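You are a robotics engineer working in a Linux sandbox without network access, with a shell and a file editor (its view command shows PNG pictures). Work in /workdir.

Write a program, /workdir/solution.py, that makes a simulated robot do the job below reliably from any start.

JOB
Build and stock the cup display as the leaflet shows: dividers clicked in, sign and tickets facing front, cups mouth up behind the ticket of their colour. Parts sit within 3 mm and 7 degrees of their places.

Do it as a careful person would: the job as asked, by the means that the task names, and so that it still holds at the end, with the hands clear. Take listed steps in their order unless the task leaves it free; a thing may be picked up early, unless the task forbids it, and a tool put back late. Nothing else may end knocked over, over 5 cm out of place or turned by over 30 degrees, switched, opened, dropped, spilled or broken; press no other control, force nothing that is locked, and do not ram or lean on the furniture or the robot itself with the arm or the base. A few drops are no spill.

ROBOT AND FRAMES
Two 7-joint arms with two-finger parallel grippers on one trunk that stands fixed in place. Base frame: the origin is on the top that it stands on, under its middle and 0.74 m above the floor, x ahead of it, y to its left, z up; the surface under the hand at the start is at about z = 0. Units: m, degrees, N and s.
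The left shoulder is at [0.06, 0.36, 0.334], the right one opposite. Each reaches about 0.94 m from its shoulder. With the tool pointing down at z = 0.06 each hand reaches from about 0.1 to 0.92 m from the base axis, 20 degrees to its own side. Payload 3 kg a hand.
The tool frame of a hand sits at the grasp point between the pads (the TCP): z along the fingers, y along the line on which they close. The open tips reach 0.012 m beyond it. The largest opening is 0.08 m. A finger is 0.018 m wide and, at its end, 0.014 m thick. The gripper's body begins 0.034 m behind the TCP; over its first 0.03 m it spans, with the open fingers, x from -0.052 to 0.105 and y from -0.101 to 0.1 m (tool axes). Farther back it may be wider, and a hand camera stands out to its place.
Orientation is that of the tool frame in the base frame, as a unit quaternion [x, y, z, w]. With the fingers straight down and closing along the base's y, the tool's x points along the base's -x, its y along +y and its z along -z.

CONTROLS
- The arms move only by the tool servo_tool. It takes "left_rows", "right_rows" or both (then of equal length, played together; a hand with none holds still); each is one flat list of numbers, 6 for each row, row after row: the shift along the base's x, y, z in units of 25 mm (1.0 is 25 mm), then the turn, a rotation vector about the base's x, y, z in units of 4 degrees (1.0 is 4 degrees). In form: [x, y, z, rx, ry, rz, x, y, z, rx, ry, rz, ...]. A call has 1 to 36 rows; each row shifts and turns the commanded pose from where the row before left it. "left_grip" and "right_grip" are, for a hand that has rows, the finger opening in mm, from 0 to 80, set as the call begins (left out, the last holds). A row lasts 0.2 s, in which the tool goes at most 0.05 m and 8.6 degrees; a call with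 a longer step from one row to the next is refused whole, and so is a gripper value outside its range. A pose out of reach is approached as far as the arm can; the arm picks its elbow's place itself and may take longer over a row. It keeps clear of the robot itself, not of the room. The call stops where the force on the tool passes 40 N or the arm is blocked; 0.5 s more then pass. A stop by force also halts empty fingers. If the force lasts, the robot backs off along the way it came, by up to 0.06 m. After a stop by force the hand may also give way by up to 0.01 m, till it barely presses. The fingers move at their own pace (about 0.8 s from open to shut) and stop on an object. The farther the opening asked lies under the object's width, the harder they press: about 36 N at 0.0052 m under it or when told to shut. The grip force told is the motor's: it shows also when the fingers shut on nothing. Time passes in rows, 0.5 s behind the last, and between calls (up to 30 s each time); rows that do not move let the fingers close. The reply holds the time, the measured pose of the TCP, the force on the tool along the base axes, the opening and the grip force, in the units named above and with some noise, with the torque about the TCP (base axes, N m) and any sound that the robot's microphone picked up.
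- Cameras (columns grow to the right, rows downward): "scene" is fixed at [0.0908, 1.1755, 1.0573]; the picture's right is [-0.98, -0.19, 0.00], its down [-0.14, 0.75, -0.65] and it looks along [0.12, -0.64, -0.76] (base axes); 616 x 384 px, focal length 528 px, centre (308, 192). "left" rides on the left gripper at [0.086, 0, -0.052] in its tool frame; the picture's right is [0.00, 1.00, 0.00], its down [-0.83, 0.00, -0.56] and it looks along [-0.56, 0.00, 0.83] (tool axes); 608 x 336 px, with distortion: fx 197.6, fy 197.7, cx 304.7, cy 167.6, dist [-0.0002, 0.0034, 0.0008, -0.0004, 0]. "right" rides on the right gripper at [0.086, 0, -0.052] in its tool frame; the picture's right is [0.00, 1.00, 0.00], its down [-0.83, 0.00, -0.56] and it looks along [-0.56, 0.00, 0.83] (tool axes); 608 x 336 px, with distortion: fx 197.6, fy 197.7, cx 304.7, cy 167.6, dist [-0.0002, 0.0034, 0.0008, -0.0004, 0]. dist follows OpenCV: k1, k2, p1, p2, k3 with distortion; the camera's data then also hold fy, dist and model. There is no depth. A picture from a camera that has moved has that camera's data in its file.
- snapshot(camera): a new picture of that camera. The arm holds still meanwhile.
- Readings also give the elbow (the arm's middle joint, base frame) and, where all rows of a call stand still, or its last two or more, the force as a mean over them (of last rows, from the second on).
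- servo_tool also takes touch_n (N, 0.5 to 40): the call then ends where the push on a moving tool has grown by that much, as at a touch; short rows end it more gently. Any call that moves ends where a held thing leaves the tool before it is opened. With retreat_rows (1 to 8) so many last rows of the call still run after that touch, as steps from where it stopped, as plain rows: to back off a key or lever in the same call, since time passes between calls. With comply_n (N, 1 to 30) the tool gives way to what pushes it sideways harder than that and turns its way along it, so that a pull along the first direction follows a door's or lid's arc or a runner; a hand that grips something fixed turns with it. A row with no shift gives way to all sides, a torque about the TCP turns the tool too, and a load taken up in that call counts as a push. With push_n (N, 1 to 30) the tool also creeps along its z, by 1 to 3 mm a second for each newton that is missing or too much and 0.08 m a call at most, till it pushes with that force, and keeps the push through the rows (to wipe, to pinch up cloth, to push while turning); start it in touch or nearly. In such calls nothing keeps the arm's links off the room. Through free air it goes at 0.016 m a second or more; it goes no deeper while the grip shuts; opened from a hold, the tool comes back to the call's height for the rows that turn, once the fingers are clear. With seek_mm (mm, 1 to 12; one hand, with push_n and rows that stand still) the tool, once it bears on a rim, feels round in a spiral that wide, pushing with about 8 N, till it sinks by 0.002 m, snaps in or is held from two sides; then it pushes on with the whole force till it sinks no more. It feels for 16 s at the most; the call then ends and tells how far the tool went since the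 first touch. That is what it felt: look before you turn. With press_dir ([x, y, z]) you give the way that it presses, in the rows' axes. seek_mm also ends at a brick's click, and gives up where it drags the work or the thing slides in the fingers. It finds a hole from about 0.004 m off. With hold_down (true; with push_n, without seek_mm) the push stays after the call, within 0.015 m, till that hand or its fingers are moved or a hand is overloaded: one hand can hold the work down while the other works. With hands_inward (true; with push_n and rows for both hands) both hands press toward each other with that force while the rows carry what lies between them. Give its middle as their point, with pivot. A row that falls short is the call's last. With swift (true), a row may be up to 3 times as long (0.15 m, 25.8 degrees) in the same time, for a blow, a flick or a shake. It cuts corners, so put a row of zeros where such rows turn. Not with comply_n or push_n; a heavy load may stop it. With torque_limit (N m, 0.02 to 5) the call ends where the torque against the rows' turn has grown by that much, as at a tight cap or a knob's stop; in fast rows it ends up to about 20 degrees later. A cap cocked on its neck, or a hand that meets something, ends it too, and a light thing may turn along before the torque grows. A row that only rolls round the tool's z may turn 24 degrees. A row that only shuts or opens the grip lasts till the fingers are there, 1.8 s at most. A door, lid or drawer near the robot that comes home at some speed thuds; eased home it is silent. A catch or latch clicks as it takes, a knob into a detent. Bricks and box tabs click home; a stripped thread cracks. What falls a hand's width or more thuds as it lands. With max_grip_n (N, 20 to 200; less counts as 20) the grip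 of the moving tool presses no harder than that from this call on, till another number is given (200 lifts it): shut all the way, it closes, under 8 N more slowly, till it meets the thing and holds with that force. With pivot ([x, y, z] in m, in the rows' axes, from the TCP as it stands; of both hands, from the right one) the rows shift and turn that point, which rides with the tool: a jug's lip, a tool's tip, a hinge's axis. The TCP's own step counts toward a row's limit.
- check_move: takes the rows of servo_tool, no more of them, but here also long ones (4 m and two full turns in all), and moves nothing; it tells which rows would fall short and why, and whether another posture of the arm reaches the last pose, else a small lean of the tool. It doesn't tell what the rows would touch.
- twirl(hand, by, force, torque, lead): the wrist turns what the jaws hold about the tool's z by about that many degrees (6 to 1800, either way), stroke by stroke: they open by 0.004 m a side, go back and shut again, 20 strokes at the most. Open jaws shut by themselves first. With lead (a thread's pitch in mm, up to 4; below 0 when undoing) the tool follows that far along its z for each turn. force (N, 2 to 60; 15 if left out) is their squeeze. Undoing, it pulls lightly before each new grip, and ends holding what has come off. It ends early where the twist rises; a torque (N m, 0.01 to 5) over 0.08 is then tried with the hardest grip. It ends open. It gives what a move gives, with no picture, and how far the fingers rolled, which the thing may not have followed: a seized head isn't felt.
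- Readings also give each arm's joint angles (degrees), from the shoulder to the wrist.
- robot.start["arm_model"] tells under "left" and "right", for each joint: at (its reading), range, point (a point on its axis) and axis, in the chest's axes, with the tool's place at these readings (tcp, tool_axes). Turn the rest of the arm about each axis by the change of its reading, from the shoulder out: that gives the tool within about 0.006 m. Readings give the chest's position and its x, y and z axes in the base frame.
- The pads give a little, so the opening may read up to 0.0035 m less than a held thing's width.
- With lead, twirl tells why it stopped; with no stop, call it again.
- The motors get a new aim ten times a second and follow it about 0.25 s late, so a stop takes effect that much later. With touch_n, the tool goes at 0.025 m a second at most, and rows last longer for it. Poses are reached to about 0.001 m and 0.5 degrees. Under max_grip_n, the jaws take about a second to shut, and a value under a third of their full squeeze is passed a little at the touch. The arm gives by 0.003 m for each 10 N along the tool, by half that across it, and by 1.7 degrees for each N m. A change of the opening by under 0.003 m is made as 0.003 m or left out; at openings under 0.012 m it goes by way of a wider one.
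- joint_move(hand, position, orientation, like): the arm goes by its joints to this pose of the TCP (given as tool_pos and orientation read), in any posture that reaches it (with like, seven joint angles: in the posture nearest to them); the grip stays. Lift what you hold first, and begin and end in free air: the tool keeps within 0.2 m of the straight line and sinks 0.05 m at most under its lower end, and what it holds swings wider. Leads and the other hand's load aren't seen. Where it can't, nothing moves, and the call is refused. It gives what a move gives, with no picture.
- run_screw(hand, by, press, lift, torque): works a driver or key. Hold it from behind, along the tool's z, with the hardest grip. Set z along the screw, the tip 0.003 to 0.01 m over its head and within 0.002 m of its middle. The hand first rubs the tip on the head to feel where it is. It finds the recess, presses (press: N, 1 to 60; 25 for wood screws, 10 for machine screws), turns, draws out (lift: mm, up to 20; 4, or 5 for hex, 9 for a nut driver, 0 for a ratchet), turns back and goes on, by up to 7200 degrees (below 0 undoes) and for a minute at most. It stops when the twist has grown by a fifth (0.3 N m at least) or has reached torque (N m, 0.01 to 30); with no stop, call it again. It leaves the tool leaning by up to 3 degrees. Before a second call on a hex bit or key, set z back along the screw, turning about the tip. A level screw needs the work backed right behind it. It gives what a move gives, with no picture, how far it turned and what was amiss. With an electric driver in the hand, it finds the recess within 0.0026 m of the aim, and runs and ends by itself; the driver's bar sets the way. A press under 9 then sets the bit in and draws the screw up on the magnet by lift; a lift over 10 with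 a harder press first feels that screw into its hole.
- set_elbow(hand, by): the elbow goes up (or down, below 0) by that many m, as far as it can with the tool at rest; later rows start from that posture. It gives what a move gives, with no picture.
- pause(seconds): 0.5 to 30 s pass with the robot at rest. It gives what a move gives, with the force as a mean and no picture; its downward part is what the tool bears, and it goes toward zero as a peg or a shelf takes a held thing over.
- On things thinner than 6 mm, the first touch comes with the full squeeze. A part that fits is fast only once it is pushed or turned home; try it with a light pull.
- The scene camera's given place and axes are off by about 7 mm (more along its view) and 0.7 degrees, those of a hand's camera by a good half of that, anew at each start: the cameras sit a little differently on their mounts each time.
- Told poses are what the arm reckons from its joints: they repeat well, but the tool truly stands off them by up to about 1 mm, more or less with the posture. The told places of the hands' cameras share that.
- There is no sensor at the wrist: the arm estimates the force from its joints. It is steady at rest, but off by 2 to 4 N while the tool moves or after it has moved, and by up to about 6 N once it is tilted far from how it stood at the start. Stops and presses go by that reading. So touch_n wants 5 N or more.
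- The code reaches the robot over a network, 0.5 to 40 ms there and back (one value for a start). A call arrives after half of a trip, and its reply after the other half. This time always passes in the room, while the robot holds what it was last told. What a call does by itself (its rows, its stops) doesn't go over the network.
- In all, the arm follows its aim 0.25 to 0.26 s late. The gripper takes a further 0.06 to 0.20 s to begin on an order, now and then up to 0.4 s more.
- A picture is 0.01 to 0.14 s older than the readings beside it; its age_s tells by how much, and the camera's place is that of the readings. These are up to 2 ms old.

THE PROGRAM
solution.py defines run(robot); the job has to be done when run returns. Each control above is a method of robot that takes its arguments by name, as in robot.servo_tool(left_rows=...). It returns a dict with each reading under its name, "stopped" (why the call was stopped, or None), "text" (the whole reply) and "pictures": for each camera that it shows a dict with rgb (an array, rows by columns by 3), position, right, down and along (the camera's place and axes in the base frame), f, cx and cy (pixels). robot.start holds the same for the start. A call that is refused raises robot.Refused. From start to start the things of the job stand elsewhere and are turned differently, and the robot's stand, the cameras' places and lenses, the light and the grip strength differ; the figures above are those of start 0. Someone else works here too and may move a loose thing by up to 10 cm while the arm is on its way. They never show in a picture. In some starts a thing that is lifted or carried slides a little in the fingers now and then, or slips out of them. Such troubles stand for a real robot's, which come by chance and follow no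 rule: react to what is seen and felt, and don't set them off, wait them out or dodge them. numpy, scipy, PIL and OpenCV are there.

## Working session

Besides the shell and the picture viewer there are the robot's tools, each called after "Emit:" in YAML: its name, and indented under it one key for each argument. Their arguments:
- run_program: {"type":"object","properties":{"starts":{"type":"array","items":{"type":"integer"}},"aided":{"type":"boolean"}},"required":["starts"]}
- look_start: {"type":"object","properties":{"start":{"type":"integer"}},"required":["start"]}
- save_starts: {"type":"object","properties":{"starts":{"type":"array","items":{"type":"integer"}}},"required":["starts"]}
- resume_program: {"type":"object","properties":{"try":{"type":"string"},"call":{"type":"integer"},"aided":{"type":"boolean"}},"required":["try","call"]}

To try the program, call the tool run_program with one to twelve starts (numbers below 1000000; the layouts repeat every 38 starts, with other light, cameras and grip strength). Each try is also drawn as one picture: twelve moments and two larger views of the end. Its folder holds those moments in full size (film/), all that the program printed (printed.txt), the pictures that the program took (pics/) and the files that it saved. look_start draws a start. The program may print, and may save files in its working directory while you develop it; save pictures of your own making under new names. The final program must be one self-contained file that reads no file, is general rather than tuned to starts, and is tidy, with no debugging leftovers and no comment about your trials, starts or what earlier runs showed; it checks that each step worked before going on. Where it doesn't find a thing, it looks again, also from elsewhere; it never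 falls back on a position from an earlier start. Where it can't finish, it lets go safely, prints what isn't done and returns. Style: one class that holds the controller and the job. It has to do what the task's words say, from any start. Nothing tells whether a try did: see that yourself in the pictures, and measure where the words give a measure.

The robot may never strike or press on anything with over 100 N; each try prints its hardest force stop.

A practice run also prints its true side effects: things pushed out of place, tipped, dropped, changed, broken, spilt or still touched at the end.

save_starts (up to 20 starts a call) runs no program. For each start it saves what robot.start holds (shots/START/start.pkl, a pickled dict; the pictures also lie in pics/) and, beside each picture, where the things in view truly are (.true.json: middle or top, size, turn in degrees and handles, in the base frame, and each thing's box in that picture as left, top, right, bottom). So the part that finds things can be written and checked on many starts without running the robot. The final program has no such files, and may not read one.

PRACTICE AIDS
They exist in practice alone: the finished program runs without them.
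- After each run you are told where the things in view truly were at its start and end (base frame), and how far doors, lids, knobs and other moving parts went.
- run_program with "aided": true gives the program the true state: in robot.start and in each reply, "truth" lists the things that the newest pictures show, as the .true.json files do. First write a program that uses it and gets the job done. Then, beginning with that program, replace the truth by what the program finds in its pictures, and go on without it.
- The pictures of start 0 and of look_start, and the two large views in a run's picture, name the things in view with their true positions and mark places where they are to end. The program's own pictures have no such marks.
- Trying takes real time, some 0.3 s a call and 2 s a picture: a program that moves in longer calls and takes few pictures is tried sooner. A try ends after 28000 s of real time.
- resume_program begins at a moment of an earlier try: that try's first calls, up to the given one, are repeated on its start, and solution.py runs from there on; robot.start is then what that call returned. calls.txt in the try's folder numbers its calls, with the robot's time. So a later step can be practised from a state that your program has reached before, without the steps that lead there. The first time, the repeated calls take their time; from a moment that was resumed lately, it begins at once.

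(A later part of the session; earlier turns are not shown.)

```bash
cd /workdir && wc -l src/*.py dev.py probe.py && cat src/a_geom.py src/b_model.py
```

```text
  260 src/a_geom.py
  105 src/b_model.py
   94 src/c_grasp.py
  387 src/d_sight.py
  214 src/e_motion.py
  157 src/f_look.py
  176 src/g_handle.py
  194 src/h_insert.py
   40 src/i_job.py
   74 dev.py
   98 probe.py
 1799 total
"""Builds and stocks the paper cup display with two arms and their hand cameras.

Poses are 4 x 4 matrices in the base frame, lengths are in metres. A flat part's own frame has
x along its length, y out of its printed face and z up.
"""
import contextlib
import copy
import functools
import itertools
from types import SimpleNamespace

import cv2
import numpy as np
from scipy import fft, ndimage
from scipy.spatial.transform import Rotation

MM = 0.001
FAR = 0.03
HANDS = ("left", "right")
OTHER = {"left": "right", "right": "left"}


# ---------------------------------------------------------------- poses

def frame(position=(0, 0, 0), rotation=np.eye(3)):
    pose = np.eye(4)
    pose[:3, :3], pose[:3, 3] = rotation, position
    return pose


def shift(x=0.0, y=0.0, z=0.0):
    return frame((x, y, z))


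def turn(axis, degrees):
    return frame(rotation=Rotation.from_euler(axis, degrees, degrees=True).as_matrix())


def planar(x, y, yaw, z=0.0):
    return shift(x, y, z) @ turn("z", yaw)


def yaw_of(pose):
    return np.degrees(np.arctan2(pose[1, 0], pose[0, 0]))


def inverse(pose):
    return frame(-pose[:3, :3].T @ pose[:3, 3], pose[:3, :3].T)


def apply(pose, points):
    return np.asarray(points) @ pose[:3, :3].T + pose[:3, 3]


def step_between(start, end):
    """The shift and the rotation vector (degrees) that lead from one pose to another."""
    spin = Rotation.from_matrix(end[:3, :3] @ start[:3, :3].T).as_rotvec(degrees=True)
    return end[:3, 3] - start[:3, 3], spin


def nudged(pose, change):
    """The pose shifted and turned (radians) along its own axes."""
    return pose @ frame(change[:3], Rotation.from_rotvec(change[3:6]).as_matrix())


def dot(a, b):
    return (a * b).sum(-1)


def cross(a, b):
    return a[..., (1, 2, 0)] * b[..., (2, 0, 1)] - a[..., (2, 0, 1)] * b[..., (1, 2, 0)]


def norm(a):
    return np.sqrt(dot(a, a))


def unit(a):
    return a / np.maximum(norm(a), 1e-12)[..., None]


DOWN = turn("y", 180)


# ---------------------------------------------------------------- the arms

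# Modified Denavit-Hartenberg rows (a, d, twist in quarter turns) of the right arm, which the left mirrors.
LINKS = ((0, 0.333, 0), (0, 0, -1), (0, 0.316, 1), (0.0825, 0, 1),
         (-0.0825, 0.384, -1), (0, 0, 1), (0.088, 0, 1), (0, 0.207, 0))
ARM_BASE = np.array([0.06, -0.36, 0.001])
MIRROR = {"right": np.ones(3), "left": np.array([1.0, -1.0, 1.0])}
HAND_MOUNT = np.radians(225)
READING_SIGN = np.array([1, 1, 1, -1, 1, -1, 1])
READING_ZERO = np.array([0, 0, 0, 0, 0, 180, 45])
JOINT_LOW = np.radians([-164, -99, -164, -174, -164, 1, -164])
JOINT_HIGH = np.radians([164, 99, 164, -6, 164, 213, 164])
JOINT_LEVER = np.array([0.8, 0.8, 0.5, 0.5, 0.25, 0.25, 0.15])
RAISED = np.radians([0, -25, 0, -115, 0, 90, 45])

# Spheres that fill the links: link, centre in its frame, radius.
LINK_SPHERES = np.array([
    (0, 0, -.08, 0, .06), (0, 0, -.03, 0, .06), (0, 0, 0, -.12, .06), (0, 0, 0, -.17, .06),
    (0, 0, -.025, -.07, .06), (1, 0, 0, .03, .06), (1, 0, 0, .08, .06), (1, 0, -.12, 0, .06),
    (1, 0, -.17, 0, .06), (1, 0, -.07, .025, .06), (2, 0, 0, -.06, .05), (2, 0, 0, -.1, .06),
    (2, .08, .06, 0, .055), (2, .08, .02, 0, .055), (2, .04, .03, -.035, .055), (3, 0, 0, .02, .055),
    (3, 0, 0, .06, .055), (3, -.08, .095, 0, .06), (3, -.08, .06, 0, .055), (3, -.04, .035, .03, .055),
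    (4, 0, .055, 0, .052), (4, 0, .075, 0, .052), (4, 0, 0, -.22, .06), (4, 0, .05, -.18, .05),
    (4, 0, .075, -.14, .035), (4, 0, .082, -.11, .033), (4, 0, .087, -.08, .033), (4, 0, .09, -.05, .035),
    (5, 0, 0, 0, .055), (5, .088, .035, 0, .05), (5, .088, -.01, 0, .05), (5, .045, 0, 0, .05),
    (6, 0, 0, .08, .048), (6, .045, .045, .083, .028)])
SPHERE_LINK = LINK_SPHERES[:, 0].astype(int)

# Spheres that fill the gripper's body, its side box and the camera: centre in the tool frame, radius.
BODY_SPHERES = np.array(
    [(0, y, z, .021) for y in np.linspace(-.081, .081, 9) for z in (-.055, -.082)]
    + [(x, y, -.044, .010) for y in np.linspace(-.088, .088, 13) for x in (-.008, .008)]
    + [(-.040, y, z, .014) for y in np.linspace(-.034, .034, 5) for z in (-.049, -.066)]
    + [(x, y, -.045, .006) for x in (-.014, .014) for y in (-.096, .096)]
    + [(-.048, y, -.043, .005) for y in (-.039, .039)]
    + [(.090, y, -.058, .021) for y in (-.004, .004)]
    + [(0, 0, -.09, .033), (.04, 0, -.077, .012), (.06, 0, -.069, .012)])

# Spheres that fill one finger, measured from its pad.
FINGER_SPHERES = np.array(
    [(x, y, .008, .004) for x in (-.005, .005) for y in (.004, .010)]
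    + [(x, y, z, r) for x in (-.002, .002) for y, z, r in (
        (.007, .002, .007), (.007, -.004, .007), (.0105, -.014, .008), (.014, -.022, .009), (.018, -.03, .01))])


def hand_spheres(opening):
    finger = FINGER_SPHERES + (0, opening / 2, 0, 0)
    return np.vstack([BODY_SPHERES, finger, finger * (1, -1, 1, 1)])


LINK_OFFSETS = np.array([turn("x", 90 * twist) @ shift(a, 0, d) for a, d, twist in LINKS])


def link_frames(hand, joints):
    """Axes and origins of the seven links and the tool for each row of joint angles."""
    angles = np.c_[np.atleast_2d(joints), np.full(np.size(joints) // 7, -HAND_MOUNT)].T[..., None]
    cos, sin, mirror = np.cos(angles), np.sin(angles), MIRROR[hand]
    poses = np.repeat(LINK_OFFSETS[:, None], angles.shape[1], 1)
    x, y = LINK_OFFSETS[:, None, :, 0], LINK_OFFSETS[:, None, :, 1]
    poses[..., 0], poses[..., 1] = cos * x + sin * y, cos * y - sin * x
    for link in range(1, 8):
        poses[link] = poses[link - 1] @ poses[link]
    poses = poses.swapaxes(0, 1)
    axes = poses[..., :3, :3] * mirror[:, None]
    axes[:, -1] *= mirror
    return axes, (poses[..., :3, 3] + ARM_BASE) * mirror


def tool_pose(hand, joints):
    axes, origins = link_frames(hand, joints)
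    return frame(origins[0, -1], axes[0, -1])


def arm_spheres(hand, joints, on_tool):
    """Centres (posture, sphere, 3) and radii of the links' spheres and of those riding on the tool."""
    axes, origins = link_frames(hand, joints)
    links = origins[:, SPHERE_LINK] + np.einsum("nkij,kj->nki", axes[:, SPHERE_LINK], LINK_SPHERES[:, 1:4])
    riding = origins[:, -1:] + on_tool[:, :3] @ axes[:, -1].transpose(0, 2, 1)
    return np.concatenate([links, riding], 1), np.r_[LINK_SPHERES[:, 4], on_tool[:, 3]]


def limit_gap(joints):
    return np.minimum(joints - JOINT_LOW, JOINT_HIGH - joints).min(-1)


def postures(hand, pose, count=140):
    """Joint angles that reach the tool pose, solved in closed form for a range of last joint angles."""
    mirror = MIRROR[hand]
    position, axes = pose[:3, 3] * mirror, pose[:3, :3] * mirror[:, None] * mirror
    q7 = np.linspace(JOINT_LOW[6], JOINT_HIGH[6], count)
    roll = (q7 - HAND_MOUNT)[:, None]
    x6, y6 = np.cos(roll) * axes[:, 0] - np.sin(roll) * axes[:, 1], -axes[:, 2]
    y5 = -cross(x6, y6)
    to_shoulder = ARM_BASE + (0, 0, 0.333) - position - 0.207 * y6 + 0.088 * x6
    upper, fore = np.hypot(0.316, 0.0825), np.hypot(0.384, 0.0825)
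    along_x, along_y = dot(to_shoulder, x6), dot(to_shoulder, y6)
    with np.errstate(invalid="ignore"):
        q4 = np.arccos((upper ** 2 + fore ** 2 - dot(to_shoulder, to_shoulder)) / (2 * upper * fore))
        q4 -= np.pi + np.arctan2(0.0825, 0.316) + np.arctan2(0.0825, 0.384)
        c4, s4 = np.cos(q4), np.sin(q4)
        side = np.sign(0.0825 - 0.0825 * c4 - 0.316 * s4)
        spread = np.arccos((0.0825 * s4 - 0.316 * c4 - 0.384) / np.hypot(along_x, along_y))
    found = []
    for wrist, shoulder in itertools.product((1, -1), repeat=2):
        q6 = (np.arctan2(along_x, along_y) + wrist * spread + 0.5) % (2 * np.pi) - 0.5
        c6, s6 = np.cos(q6)[:, None], np.sin(q6)[:, None]
        x5, z5 = c6 * x6 - s6 * y6, s6 * x6 + c6 * y6
        q5 = np.arctan2(-dot(to_shoulder, y5) * side, dot(to_shoulder, x5) * side)
        x4 = np.cos(q5)[:, None] * x5 - np.sin(q5)[:, None] * y5
        x3, z3 = c4[:, None] * x4 - s4[:, None] * z5, s4[:, None] * x4 + c4[:, None] * z5
        q2 = shoulder * np.arccos(np.clip(z3[:, 2], -1, 1))
        q1 = np.arctan2(shoulder * z3[:, 1], shoulder * z3[:, 0])
        z2 = np.stack([-np.sin(q1), np.cos(q1), 0 * q1], 1)
        q3 = np.arctan2(dot(x3, z2), dot(x3, cross(z2, z3)))
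        found.append(np.stack([q1, q2, q3, q4, q5, q6, q7], 1))
    found = np.vstack(found)
    return found[limit_gap(found) > 0.02]


def follow(hand, joints, goal, steps=2):
    """Where each posture ends when its tool goes straight to the goal, and whether it gets there."""
    joints = np.array(joints, ndmin=2)
    sign = MIRROR[hand][1]
    for left in [*range(steps, 0, -1), 1, 1]:
        axes, origins = link_frames(hand, joints)
        spin = cross(axes[:, -1].swapaxes(1, 2), goal[:3, :3].T).sum(1) / 2
        error = np.hstack([goal[:3, 3] - origins[:, -1], 0.3 * spin])
        pivots = sign * axes[:, :7, :, 2]
        jacobian = np.concatenate([cross(pivots, origins[:, -1:] - origins[:, :7]), 0.3 * pivots], 2)
        damped = jacobian.transpose(0, 2, 1) @ jacobian + 1e-4 * np.eye(6)
        joints = joints + (jacobian @ np.linalg.solve(damped, error[..., None] / left))[..., 0]
    return joints, norm(error) < 0.5 * MM


# ---------------------------------------------------------------- distances

def solid(pose, half, rounding=0.0):
    """A box whose upright edges may be rounded, as one row of numbers that ends with its bounds."""
    extent = np.abs(pose[:3, :3]) @ half
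    return np.r_[inverse(pose)[:3].ravel(), half, rounding, pose[:3, 3] - extent, pose[:3, 3] + extent]


def post(x, y, bottom, top, radius):
    return solid(shift(x, y, (bottom + top) / 2), (radius, radius, (top - bottom) / 2), radius)


def solid_gaps(centres, radii, solids):
    """The gap between each sphere and the nearest solid, up to FAR."""
    solids, flat = np.asarray(solids), centres.reshape(-1, 3)
    sizes = np.broadcast_to(radii, centres.shape[:-1]).ravel()
    near = np.ones((len(flat), len(solids)), bool)
    for axis in range(3):
        along = flat[:, axis, None]
        near &= (along + (sizes + FAR)[:, None] > solids[:, 16 + axis])
        near &= (along - (sizes + FAR)[:, None] < solids[:, 19 + axis])
    sphere, which = np.nonzero(near)
    rows = solids[which]
    to_local, rounding = rows[:, :12].reshape(-1, 3, 4), rows[:, 15]
    local = np.einsum("nij,nj->ni", to_local[..., :3], flat[sphere]) + to_local[..., 3]
    x, y, z = (np.abs(local) - rows[:, 12:15]).T
    x, y = x + rounding, y + rounding
    level = np.hypot(np.maximum(x, 0), np.maximum(y, 0)) + np.minimum(np.maximum(x, y), 0) - rounding
    distance = np.hypot(np.maximum(level, 0), np.maximum(z, 0)) + np.minimum(np.maximum(level, z), 0)
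    gaps = np.full(len(flat), FAR)
    np.minimum.at(gaps, sphere, distance - sizes[sphere])
    return gaps.reshape(centres.shape[:-1])


def sphere_gaps(centres, radii, others, other_radii):
    """The least gap between two sets of spheres, for each posture."""
    centres, others = centres.astype(np.float32), others.astype(np.float32)
    squares = dot(centres, centres)[..., None] + dot(others, others)[..., None, :]
    squares -= 2 * centres @ np.swapaxes(others, -1, -2)
    gaps = np.sqrt(np.maximum(squares, 0)) - (radii[:, None] + other_radii).astype(np.float32)
    return gaps.min((-1, -2), initial=FAR)


# ---------------------------------------------------------------- the room and the kit

TABLE = solid(shift(0.4, 0, -0.5), (2, 2, 0.5))
WALLS = [solid(shift(1.33, 0, 0), (0.5, 2, 2)), solid(shift(-0.95, 0, 0), (0.5, 2, 2)),
         solid(shift(0, 1.5, 0), (2, 0.45, 2)), solid(shift(0, -1.5, 0), (2, 0.45, 2))]
BENCH = (0.05, -0.6), (0.66, 0.9)
NOT_YET_SEEN = [solid(shift(0.4, 0, 0), (2, 2, 0.16)), solid(shift(1.08, 0, 0), (0.5, 2, 0.28))]
LOW_THINGS = solid(shift(0.4, 0, 0), (2, 2, 0.055))
# The arms' feet and the mast between them, with the berth that the arms keep from them.
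ROBOT_SOLIDS = np.array(
    [post(0.06, y, -0.1, 0.16, 0.1) for y in (-0.36, 0.36)]
    + [solid(shift(-0.03, y, 0), (0.09, 0.12, 0.145), 0.03) for y in (-0.36, 0.36)]
    + [post(0, 0, -0.1, 0.07, 0.053), solid(shift(-0.016, 0, 0.087), (0.099, 0.032, 0.023)),
       solid(shift(0, 0, 0.1) @ turn("y", -12.5) @ shift(z=0.5), (0.03, 0.03, 0.5), 0.03)])
ARM_MARGIN = 0.015
TRAVEL_MARGIN = 0.015

SIZE = {"divider": np.array([140, 4, 46]) * MM, "stop": np.array([52, 5, 50]) * MM,
        "ticket": np.array([52, 5, 36]) * MM, "sign": np.array([220, 4, 150]) * MM,
        "cup": np.array([58, 58, 60]) * MM}
SEAT, SLOT_DEPTH = 6 * MM, 13 * MM
LANES = {"red": 70 * MM, "yellow": 0.0, "green": -70 * MM}
DIVIDER_ROWS = np.array([-105, -35, 35, 105]) * MM
SLOT_ROW = {"ticket": -98 * MM, "stop": -76 * MM, "sign": 81 * MM}
CUP_ROWS = (-35 * MM, 35 * MM)
KIT = {"divider": 4, "stop": 3, "ticket": 3, "cup": 6, "sign": 1}
RACK_SLOTS = {kind: [shift(x * MM, y * MM, 5 * MM + SIZE[kind][2] / 2) for x in (-68, 0, 68)]
              for kind, y in (("ticket", 24), ("stop", -24))}
LIFT = {"divider": 0.07, "stop": 0.06, "ticket": 0.06, "cup": 0.08, "sign": 0.08}
BACK_OFF = 0.07
ENTRY_PITCH = {"divider": 6.5, "stop": 6.5, "ticket": 6.5, "sign": 4.5}
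ENTRY_INSET = 3.5 * MM
PROBES = np.array([0, 1.2, -1.2, 2.4, -2.4, 0.6, -0.6, 1.8, -1.8, 3.4, -3.4]) * MM
TOLERANCE = 2.6 * MM

# What each kind of thing fills, as boxes in its own frame: centre, half size and rounding in mm.
SHAPES = {
    "divider": [((0, 0, 0), (70, 2, 23), 0), ((0, 0, -17), (70, 6, 6), 0)],
    "stop": [((0, 0, 0), (26, 2.5, 25), 0)],
    "ticket": [((0, 0, 0), (26, 2.5, 18), 0)],
    "sign": [((0, 0, 0), (110, 2, 75), 0)],
    "cup": [((0, 0, 0), (29, 29, 30), 29)],
    "tray": [((0, 0, 3), (75, 123, 3), 0), ((-88.5, 0, 10), (18.5, 123, 10), 0),
             ((81.5, 0, 10), (11.5, 123, 10), 0)],
    "rack": [((0, 0, 9), (104, 42, 9), 0)],
    "holder": [((0, 0, 9), (121, 25, 9), 0)],
}


def thing(kind, pose, colour=None, stand=None):
    return SimpleNamespace(kind=kind, pose=pose, colour=colour, place=None, stand=stand, home=pose)


def places_in(tray):
    """Where the leaflet puts each part, in the order of its steps."""
    spots = [("divider", None, 0, y, 0) for y in DIVIDER_ROWS]
    spots += [("stop", None, SLOT_ROW["stop"], y, 90) for y in LANES.values()]
    spots += [("ticket", colour, SLOT_ROW["ticket"], y, 90) for colour, y in LANES.items()]
    spots += [("cup", colour, x, y, 0) for x in CUP_ROWS for colour, y in LANES.items()]
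    spots += [("sign", None, SLOT_ROW["sign"], 0, 90)]
    return [SimpleNamespace(kind=kind, colour=colour, lane=y, slotted=kind != "cup", item=None,
                            pose=tray @ planar(x, y, yaw, SEAT + SIZE[kind][2] / 2))
            for kind, colour, x, y, yaw in spots]


def pitched(kind, side, along, across, sink, pitch):
    """A part's pose in the frame of its place, one lower corner leading and `sink` below the slot's lip."""
    corner = SIZE[kind] / 2 * (side, 0, -1)
    return (frame(corner + (side * along, across, SLOT_DEPTH)) @ turn("y", side * pitch)
            @ shift(z=-sink) @ frame(-corner))


def slot_offsets(kind, side, pose):
    """The `along`, `across` and `sink` of a pitched pose."""
    corner = SIZE[kind] / 2 * (side, 0, -1)
    offset = apply(pose, corner) - corner
    sink = (SLOT_DEPTH - offset[2]) / pose[2, 2]
    crossing = offset + sink * pose[:3, 2]
    return side * crossing[0], crossing[1], sink


def solids_of(item):
    return [solid(item.pose @ frame(np.array(centre) * MM), np.array(half) * MM, rounding * MM)
            for centre, half, rounding in SHAPES[item.kind]]


def leaflet_solid(foot):
    return solid(foot @ turn("x", 28) @ shift(0, -0.08, 0.155), (0.22, 0.085, 0.16))


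def part_spheres(kind, pose):
    """Spheres that fill a part."""
    if kind == "rack":
        grid = [(x, y, 0.012) for x in np.linspace(-0.095, 0.095, 15) for y in (-0.033, 0.033)]
        return np.c_[apply(pose, grid), np.full(len(grid), 0.011)]
    if kind == "cup":
        return np.c_[apply(pose, [(0, 0, -0.006), (0, 0, 0.012)]), (0.03, 0.032)]
    length, _, height = SIZE[kind] / 2 - 5 * MM
    xs, zs = (np.linspace(-half, half, int(half / 0.011) + 2) for half in (length, height))
    grid = [(x, 0, z) for x in xs for z in zs]
    return np.c_[apply(pose, grid), np.full(len(grid), 7 * MM)]


CAMERA = shift(0.086, 0, -0.052) @ turn("y", -34.2) @ turn("z", 90)
```

```bash
cd /workdir && cat src/c_grasp.py src/e_motion.py
```

```text
# ---------------------------------------------------------------- grasps

def grasp(pose, width, spare, cost, sides=(1, -1), drop=0.0, release=8 * MM, force=200):
    """A tool pose in the part's frame. Either of `sides` may lead into a slot, to be let go `drop` above its seat."""
    return SimpleNamespace(pose=pose, width=width, opening=width + spare, release=width + release,
                           cost=cost, sides=sides, drop=drop, force=force)


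def usable(kind, holds):
    """The grasps in which the gripper's body keeps off the part, cheapest first."""
    body = solids_of(thing(kind, np.eye(4)))
    return sorted((hold for hold in holds
                   if solid_gaps(apply(hold.pose, BODY_SPHERES[:, :3]), BODY_SPHERES[:, 3], body).min() > 4 * MM),
                  key=lambda hold: hold.cost)


@functools.cache
def grasps_from_above(kind):
    """Grasps of an upright part. Long parts are taken near one end, so that they do not pivot on their leading corner."""
    length, thickness, height = SIZE[kind]
    found = []
    if kind == "cup":
        for lean, heading, flip in itertools.product((0, 15, -15, 30, -30), range(15, 360, 30), (0, 180)):
            wall = turn("z", heading) @ shift(0, 27 * MM, height / 2 - 1 * MM) @ turn("x", -8)
            pose = wall @ turn("y", lean) @ turn("z", flip) @ DOWN
            found.append(grasp(pose, 3 * MM, 12 * MM, abs(lean) / 25, release=10 * MM, force=20))
        return usable(kind, found)
    depths = {"divider": (9, 2), "stop": (7,), "ticket": (5,), "sign": (15,)}[kind]
    offsets = {"divider": (25, 15, 40), "sign": (70, 55)}.get(kind, (0, 12))
    for lean, offset, side, depth, spare, flip in itertools.product(
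            (0, 12, -12, 24, -24, 36, -36), offsets, (1, -1), depths, (16, 9), (0, 180)):
        if offset or side > 0:
            pose = shift(side * offset * MM, 0, height / 2 - depth * MM) @ turn("y", lean) @ turn("z", flip)
            cost = abs(lean) / 40 + 0.6 * offsets.index(offset) + 0.8 * (depth < depths[0]) + 0.5 * (spare < 16)
            found.append(grasp(pose @ DOWN, thickness, spare * MM, cost, (side,) if offsets[0] else (1, -1)))
    if kind in ("stop", "ticket"):
        for lean, offset, above, spare, flip in itertools.product(
                (0, 10, -10, 15, -15, 20, -20, 25, -25, 30, -30, 35, -35), (0, 4, -4), (-1, 2.5), (12, 2), (90, -90)):
            pose = shift(0, offset * MM, height / 2 + above * MM) @ turn("x", lean) @ turn("z", flip)
            cost = 0.4 + abs(lean) / 40 + abs(offset) / 8 + 0.5 * (above > 0) + 0.2 * (spare < 12)
            found.append(grasp(pose @ DOWN, length, spare * MM, cost, drop=6 * MM, release=3 * MM, force=30))
    return usable(kind, found)


def grasps_when_fallen(item):
    """Grasps of a part that lies on its side, away from its top so that the other hand can take it there."""
    length, _, height = SIZE[item.kind]
    ground = inverse(item.pose) @ planar(*item.pose[:2, 3], yaw_of(item.pose), item.pose[2, 3] - 4 * MM)
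    found = []
    if item.kind == "divider":
        for offset, side, lean, spare, flip in itertools.product((45, 55, 30), (1, -1), (10, 20, 0, 30), (14, 7), (0, 180)):
            tips = 12.5 * MM * np.cos(np.radians(lean)) + 9 * MM * np.sin(np.radians(lean))
            pose = ground @ shift(side * offset * MM, 0, tips) @ turn("y", side * lean) @ turn("z", flip) @ DOWN
            found.append(grasp(pose, height, spare * MM, abs(lean - 10) / 40 + abs(offset - 45) / 30 + (spare < 14)))
    return usable(item.kind, found)


def fingertip_on(end, hold):
    """The tool pose, turned as in the grasp, at which one shut finger rests on the middle of a divider's top."""
    axes = (end @ hold.pose)[:3, :3]
    tip = (np.clip(-0.05 * axes[2, 0], -9 * MM, 9 * MM), 7 * MM, 12 * MM)
    return frame(apply(end, SIZE["divider"] / 2 * UP) - axes @ tip, axes)


def alike(kind, pose):
    """The poses in which a part looks the same."""
    return [pose @ turn("z", angle) for angle in range(0, 360, 30)] if kind == "cup" else [pose]


def upright(item):
    return item.pose[2, 2] > 0.9


def hands_apart(first, second):
    """Whether one hand can come to its grasp and the other can leave its own without their touching."""
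    def swept(hold, opening, backs):
        spheres = hand_spheres(opening)
        return (np.vstack([apply(hold.pose @ shift(z=-back), spheres[:, :3]) for back in backs]),
                np.tile(spheres[:, 3], len(backs)))

    backs = (0, 0.015, 0.035)
    return min(sphere_gaps(*swept(first, first.width, (0,)), *swept(second, second.opening, backs)),
               sphere_gaps(*swept(first, first.opening, backs), *swept(second, second.width, (0,)))) > 5 * MM


def meeting_poses(giver, first, second):
    """Poses of a part in the air at which both tools point down and toward each other."""
    giving, taking = first.pose[:3, 2], second.pose[:3, 2]
    toward = (0, -1 if giver == "left" else 1, 0)
    facing = Rotation.align_vectors([toward, (0, 0, -1)], [unit(giving - taking), unit(giving + taking + 1e-3)])[0]
    for swing, heading in itertools.product((20, -10, 50), (0, 30, -30)):
        yield planar(0.38, 0, heading, 0.36) @ turn("y", -swing) @ frame(rotation=facing.as_matrix())

class CupDisplay:
    """The controller and the job."""

    def __init__(self, robot):
        self.robot = robot
        self.now = robot.start
        self.aim = {hand: self.tool(hand) for hand in HANDS}
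        self.load = dict.fromkeys(HANDS)
        self.mounts = dict.fromkeys(HANDS, CAMERA)
        self.tray = self.rack = self.trouble = None
        self.things, self.places, self.shunned, self.known = [], [], [], {}
        self.snapped, self.last_goal = False, None
        self.fixtures = [TABLE, *WALLS, *NOT_YET_SEEN]
        self.random = np.random.default_rng(0)

    # ------------------------------------------------------------ readings

    def tool(self, hand):
        return frame(self.now[f"{hand}_tool_pos"], Rotation.from_quat(self.now[f"{hand}_orientation"]).as_matrix())

    def joints(self, hand):
        return np.radians(READING_SIGN * np.array(self.now[f"{hand}_joint angles"]) + READING_ZERO)

    def opening(self, hand):
        return self.now[f"{hand}_width"]

    # ------------------------------------------------------------ short straight moves

    def servo(self, hand, *poses, pace=0.03, rest=0, opening=None, **options):
        """Leads the tool through the poses at `pace` metres a row. False if it was stopped on the way."""
        rows, last = [], self.aim[hand]
        for pose in poses:
            move, spin = step_between(last, pose)
            count = int(np.ceil(max(norm(move) / pace, norm(spin) / min(8, 400 * pace), 1)))
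            rows += [np.r_[move / 0.025, spin / 4] / count] * count
            last = pose
        rows += [np.zeros(6)] * rest
        if opening is not None:
            options[f"{hand}_grip"] = float(np.clip(opening / MM, 0, 80))
        for first in range(0, len(rows), 36):
            options[f"{hand}_rows"] = np.concatenate(rows[first:first + 36]).tolist()
            self.now = self.robot.servo_tool(**options)
            self.snapped |= any(line.startswith("heard") and "snap" in line for line in self.now["text"].splitlines())
            if self.now["stopped"] or "out of reach" in self.now["text"]:
                self.aim[hand] = self.tool(hand)
                return False
        self.aim[hand] = self.tool(hand) if "push_n" in options else last
        return True

    def set_opening(self, hand, opening, **options):
        """Moves the fingers and waits for them. A small change, which they would leave out, goes by way of a wider one."""
        if 0 < opening < 0.07 and 0.5 * MM < abs(self.opening(hand) - opening) < 3.5 * MM and not self.load[hand]:
            self.set_opening(hand, opening + 8 * MM)
        self.servo(hand, rest=1, opening=opening, **options)
        for _ in range(4):
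            before = self.opening(hand)
            if opening > 0 and abs(before - opening) < 1.5 * MM:
                return
            self.servo(hand, rest=1)
            if abs(self.opening(hand) - before) < 0.3 * MM:
                return

    # ------------------------------------------------------------ keeping clear

    def solids(self, without=()):
        held = [load.item for load in self.load.values() if load]
        standing = [item for item in self.things if not any(item is other for other in (*without, *held))]
        return self.fixtures + [row for item in standing for row in solids_of(item)]

    def on_tool(self, hand):
        load = self.load[hand]
        spheres = hand_spheres(self.opening(hand))
        return np.vstack([spheres, part_spheres(load.item.kind, load.pose)]) if load else spheres

    def slack(self, hand, joints, on_tool, solids, margin, other_joints=None):
        """How much more room each posture has than it needs."""
        centres, radii = arm_spheres(hand, joints, on_tool)
        other = OTHER[hand]
        others, other_radii = arm_spheres(
            other, self.joints(other) if other_joints is None else other_joints, self.on_tool(other))
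        low, high = centres.min((0, 1)) - 0.16, centres.max((0, 1)) + 0.16
        near = ((others[0] > low) & (others[0] < high)).all(1)
        shoulder, forearm, riding = slice(0, 10), slice(22, 28), slice(len(LINK_SPHERES), None)
        margins = np.r_[np.full(len(LINK_SPHERES), ARM_MARGIN), np.full(len(on_tool), margin)]
        free, sizes = centres[:, 10:], radii[10:]
        return np.min([
            (solid_gaps(free, sizes, solids) - margins[10:]).min(1),
            solid_gaps(free, sizes, ROBOT_SOLIDS).min(1),
            sphere_gaps(centres, radii, others[0, near], other_radii[near]) - ARM_MARGIN,
            sphere_gaps(centres[:, 22:], radii[22:], centres[:, shoulder], radii[shoulder]) - ARM_MARGIN,
            sphere_gaps(centres[:, riding], radii[riding], centres[:, forearm], radii[forearm]) - ARM_MARGIN], 0)

    def posture_for(self, hand, poses, on_tool, solids, margin, other_joints=None):
        """The easiest posture at the last pose from which the tool can go straight along the poses."""
        joints = postures(hand, poses[0])
        joints = joints[(limit_gap(joints) > 0.05) & (joints[:, 3] < -0.7)]
        cost = (0.25 * joints[:, 2] ** 2 + 0.15 * joints[:, 4] ** 2 + 2 * np.exp(-limit_gap(joints) / 0.15)
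                + 0.15 * np.abs(joints - self.joints(hand)) @ JOINT_LEVER)
        order = np.argsort(cost)
        for batch in (order[:8:2], order[8::max(1, len(order) // 24)]):
            kept, price = joints[batch], cost[batch]
            for index, pose in enumerate(poses):
                if len(kept) and index:
                    kept, arrived = follow(hand, kept, pose)
                    good = arrived & (limit_gap(kept) > 0.04) & (kept[:, 3] < -0.65)
                    kept, price = kept[good], price[good]
                if len(kept):
                    slack = self.slack(hand, kept, on_tool, solids, margin, other_joints)
                    kept, price = kept[slack > 0], (price + 0.3 * np.exp(-np.abs(slack) / 0.005))[slack > 0]
            if len(kept):
                return SimpleNamespace(joints=kept[price.argmin()], cost=price.min())
        return None

    # ------------------------------------------------------------ long moves

    def route(self, hand, goal):
        """Postures that lead to the goal through free air."""
        start, on_tool, solids = self.joints(hand), self.on_tool(hand), self.solids() + [LOW_THINGS]
        ends = np.array([start, goal])
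        tight = np.minimum(self.slack(hand, ends, on_tool, solids, TRAVEL_MARGIN), 0) - 2 * MM

        def length(a, b):
            return np.abs(a - b) @ JOINT_LEVER

        def roomy(joints):
            needed = np.minimum((tight + 0.05 * length(joints[:, None], ends)).min(1), 0)
            return self.slack(hand, joints, on_tool, solids, TRAVEL_MARGIN) >= needed

        def advance(origin, target):
            """The last free posture on the straight way to the target."""
            way = np.linspace(origin, target, int(length(origin, target) / 0.03) + 2)
            for first in range(1, len(way), 16):
                free = roomy(way[first:first + 16])
                if not free.all():
                    return way[max(first + free.argmin() - 2, 0)]
            return target

        def grow(tree, target):
            """Extends a tree of ways toward the target and returns the new way."""
            nearest = tree[length(np.array([way[-1] for way in tree]), target).argmin()]
            end = advance(nearest[-1], target)
            if length(end, nearest[-1]) < 1e-6:
                return nearest
            middle = (nearest[-1] + end) / 2
            tree += [nearest + [middle], nearest + [middle, end]]
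            return tree[-1]

        def straightened(way):
            last = next(k for k in range(len(way) - 1, 0, -1) if k == 1 or advance(way[0], way[k]) is way[k])
            return [way[last]] + (straightened(way[last:]) if last < len(way) - 1 else [])

        trees = [[start]], [[goal]]
        for attempt in range(500):
            side = attempt % 2
            if attempt == 0:
                target = start
            elif attempt < 7:
                rise = shift(0.02 * ((attempt - 1) // 2), 0, 0.07 * ((attempt + 1) // 2))
                target = follow(hand, ends[side], rise @ tool_pose(hand, ends[side]), 6)[0][0]
            else:
                blend = self.random.dirichlet((0.5, 0.5, 0.5)) @ [start, goal, RAISED]
                target = blend + self.random.normal(0, min(0.2 + attempt / 150, 0.9), 7)
            way = grow(trees[side], np.clip(target, JOINT_LOW + 0.04, JOINT_HIGH - 0.04) if attempt else start)
            back = grow(trees[1 - side], way[-1])
            if length(way[-1], back[-1]) < 1e-6:
                whole = way + back[-2::-1]
                return straightened(whole[::-1] if side else whole)
        raise RuntimeError(f"no free way for the {hand} arm")

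    def joint_step(self, hand, goal):
        """One straight move in the joints, cut in two where it would swing wide or is refused."""
        start, pose = self.joints(hand), tool_pose(hand, goal)
        way = link_frames(hand, np.linspace(start, goal, 13))[1][:, -1]
        if (norm(way - np.linspace(way[0], way[-1], 13)).max() < 0.12
                and way[:, 2].min() > min(way[0, 2], way[-1, 2]) - 0.03):
            try:
                self.now = self.robot.joint_move(
                    hand=hand, position=pose[:3, 3].tolist(),
                    orientation=Rotation.from_matrix(pose[:3, :3]).as_quat().tolist(),
                    like=((np.degrees(goal) - READING_ZERO) * READING_SIGN).tolist())
            except self.robot.Refused:
                if np.abs(goal - start).max() < 0.15:
                    raise RuntimeError(f"the {hand} arm refused a move") from None
            else:
                self.aim[hand] = pose
                if self.now["stopped"] or norm(self.tool(hand)[:3, 3] - pose[:3, 3]) > 4 * MM:
                    self.aim[hand] = self.tool(hand)
                    raise RuntimeError(f"the {hand} arm was stopped on its way")
                return
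        self.joint_step(hand, (start + goal) / 2)
        self.joint_step(hand, goal)

    def travel(self, hand, goal):
        self.last_goal = hand, tool_pose(hand, goal)
        if np.abs(goal - self.joints(hand)).max() > 0.02:
            for joints in self.route(hand, goal):
                self.joint_step(hand, joints)

    def park(self, hand):
        if np.abs(RAISED - self.joints(hand)).max() > 0.1:
            self.travel(hand, RAISED)

    def go_to(self, hand, pose):
        """Takes the tool to a pose in free air. False if no posture reaches it."""
        on_tool = self.on_tool(hand) if self.load[hand] else hand_spheres(0.08)
        found = self.posture_for(hand, [pose], on_tool, self.solids() + [LOW_THINGS], TRAVEL_MARGIN, RAISED)
        if found:
            self.park(OTHER[hand])
            try:
                self.travel(hand, found.joints)
            except RuntimeError:
                return False
        return bool(found)
```

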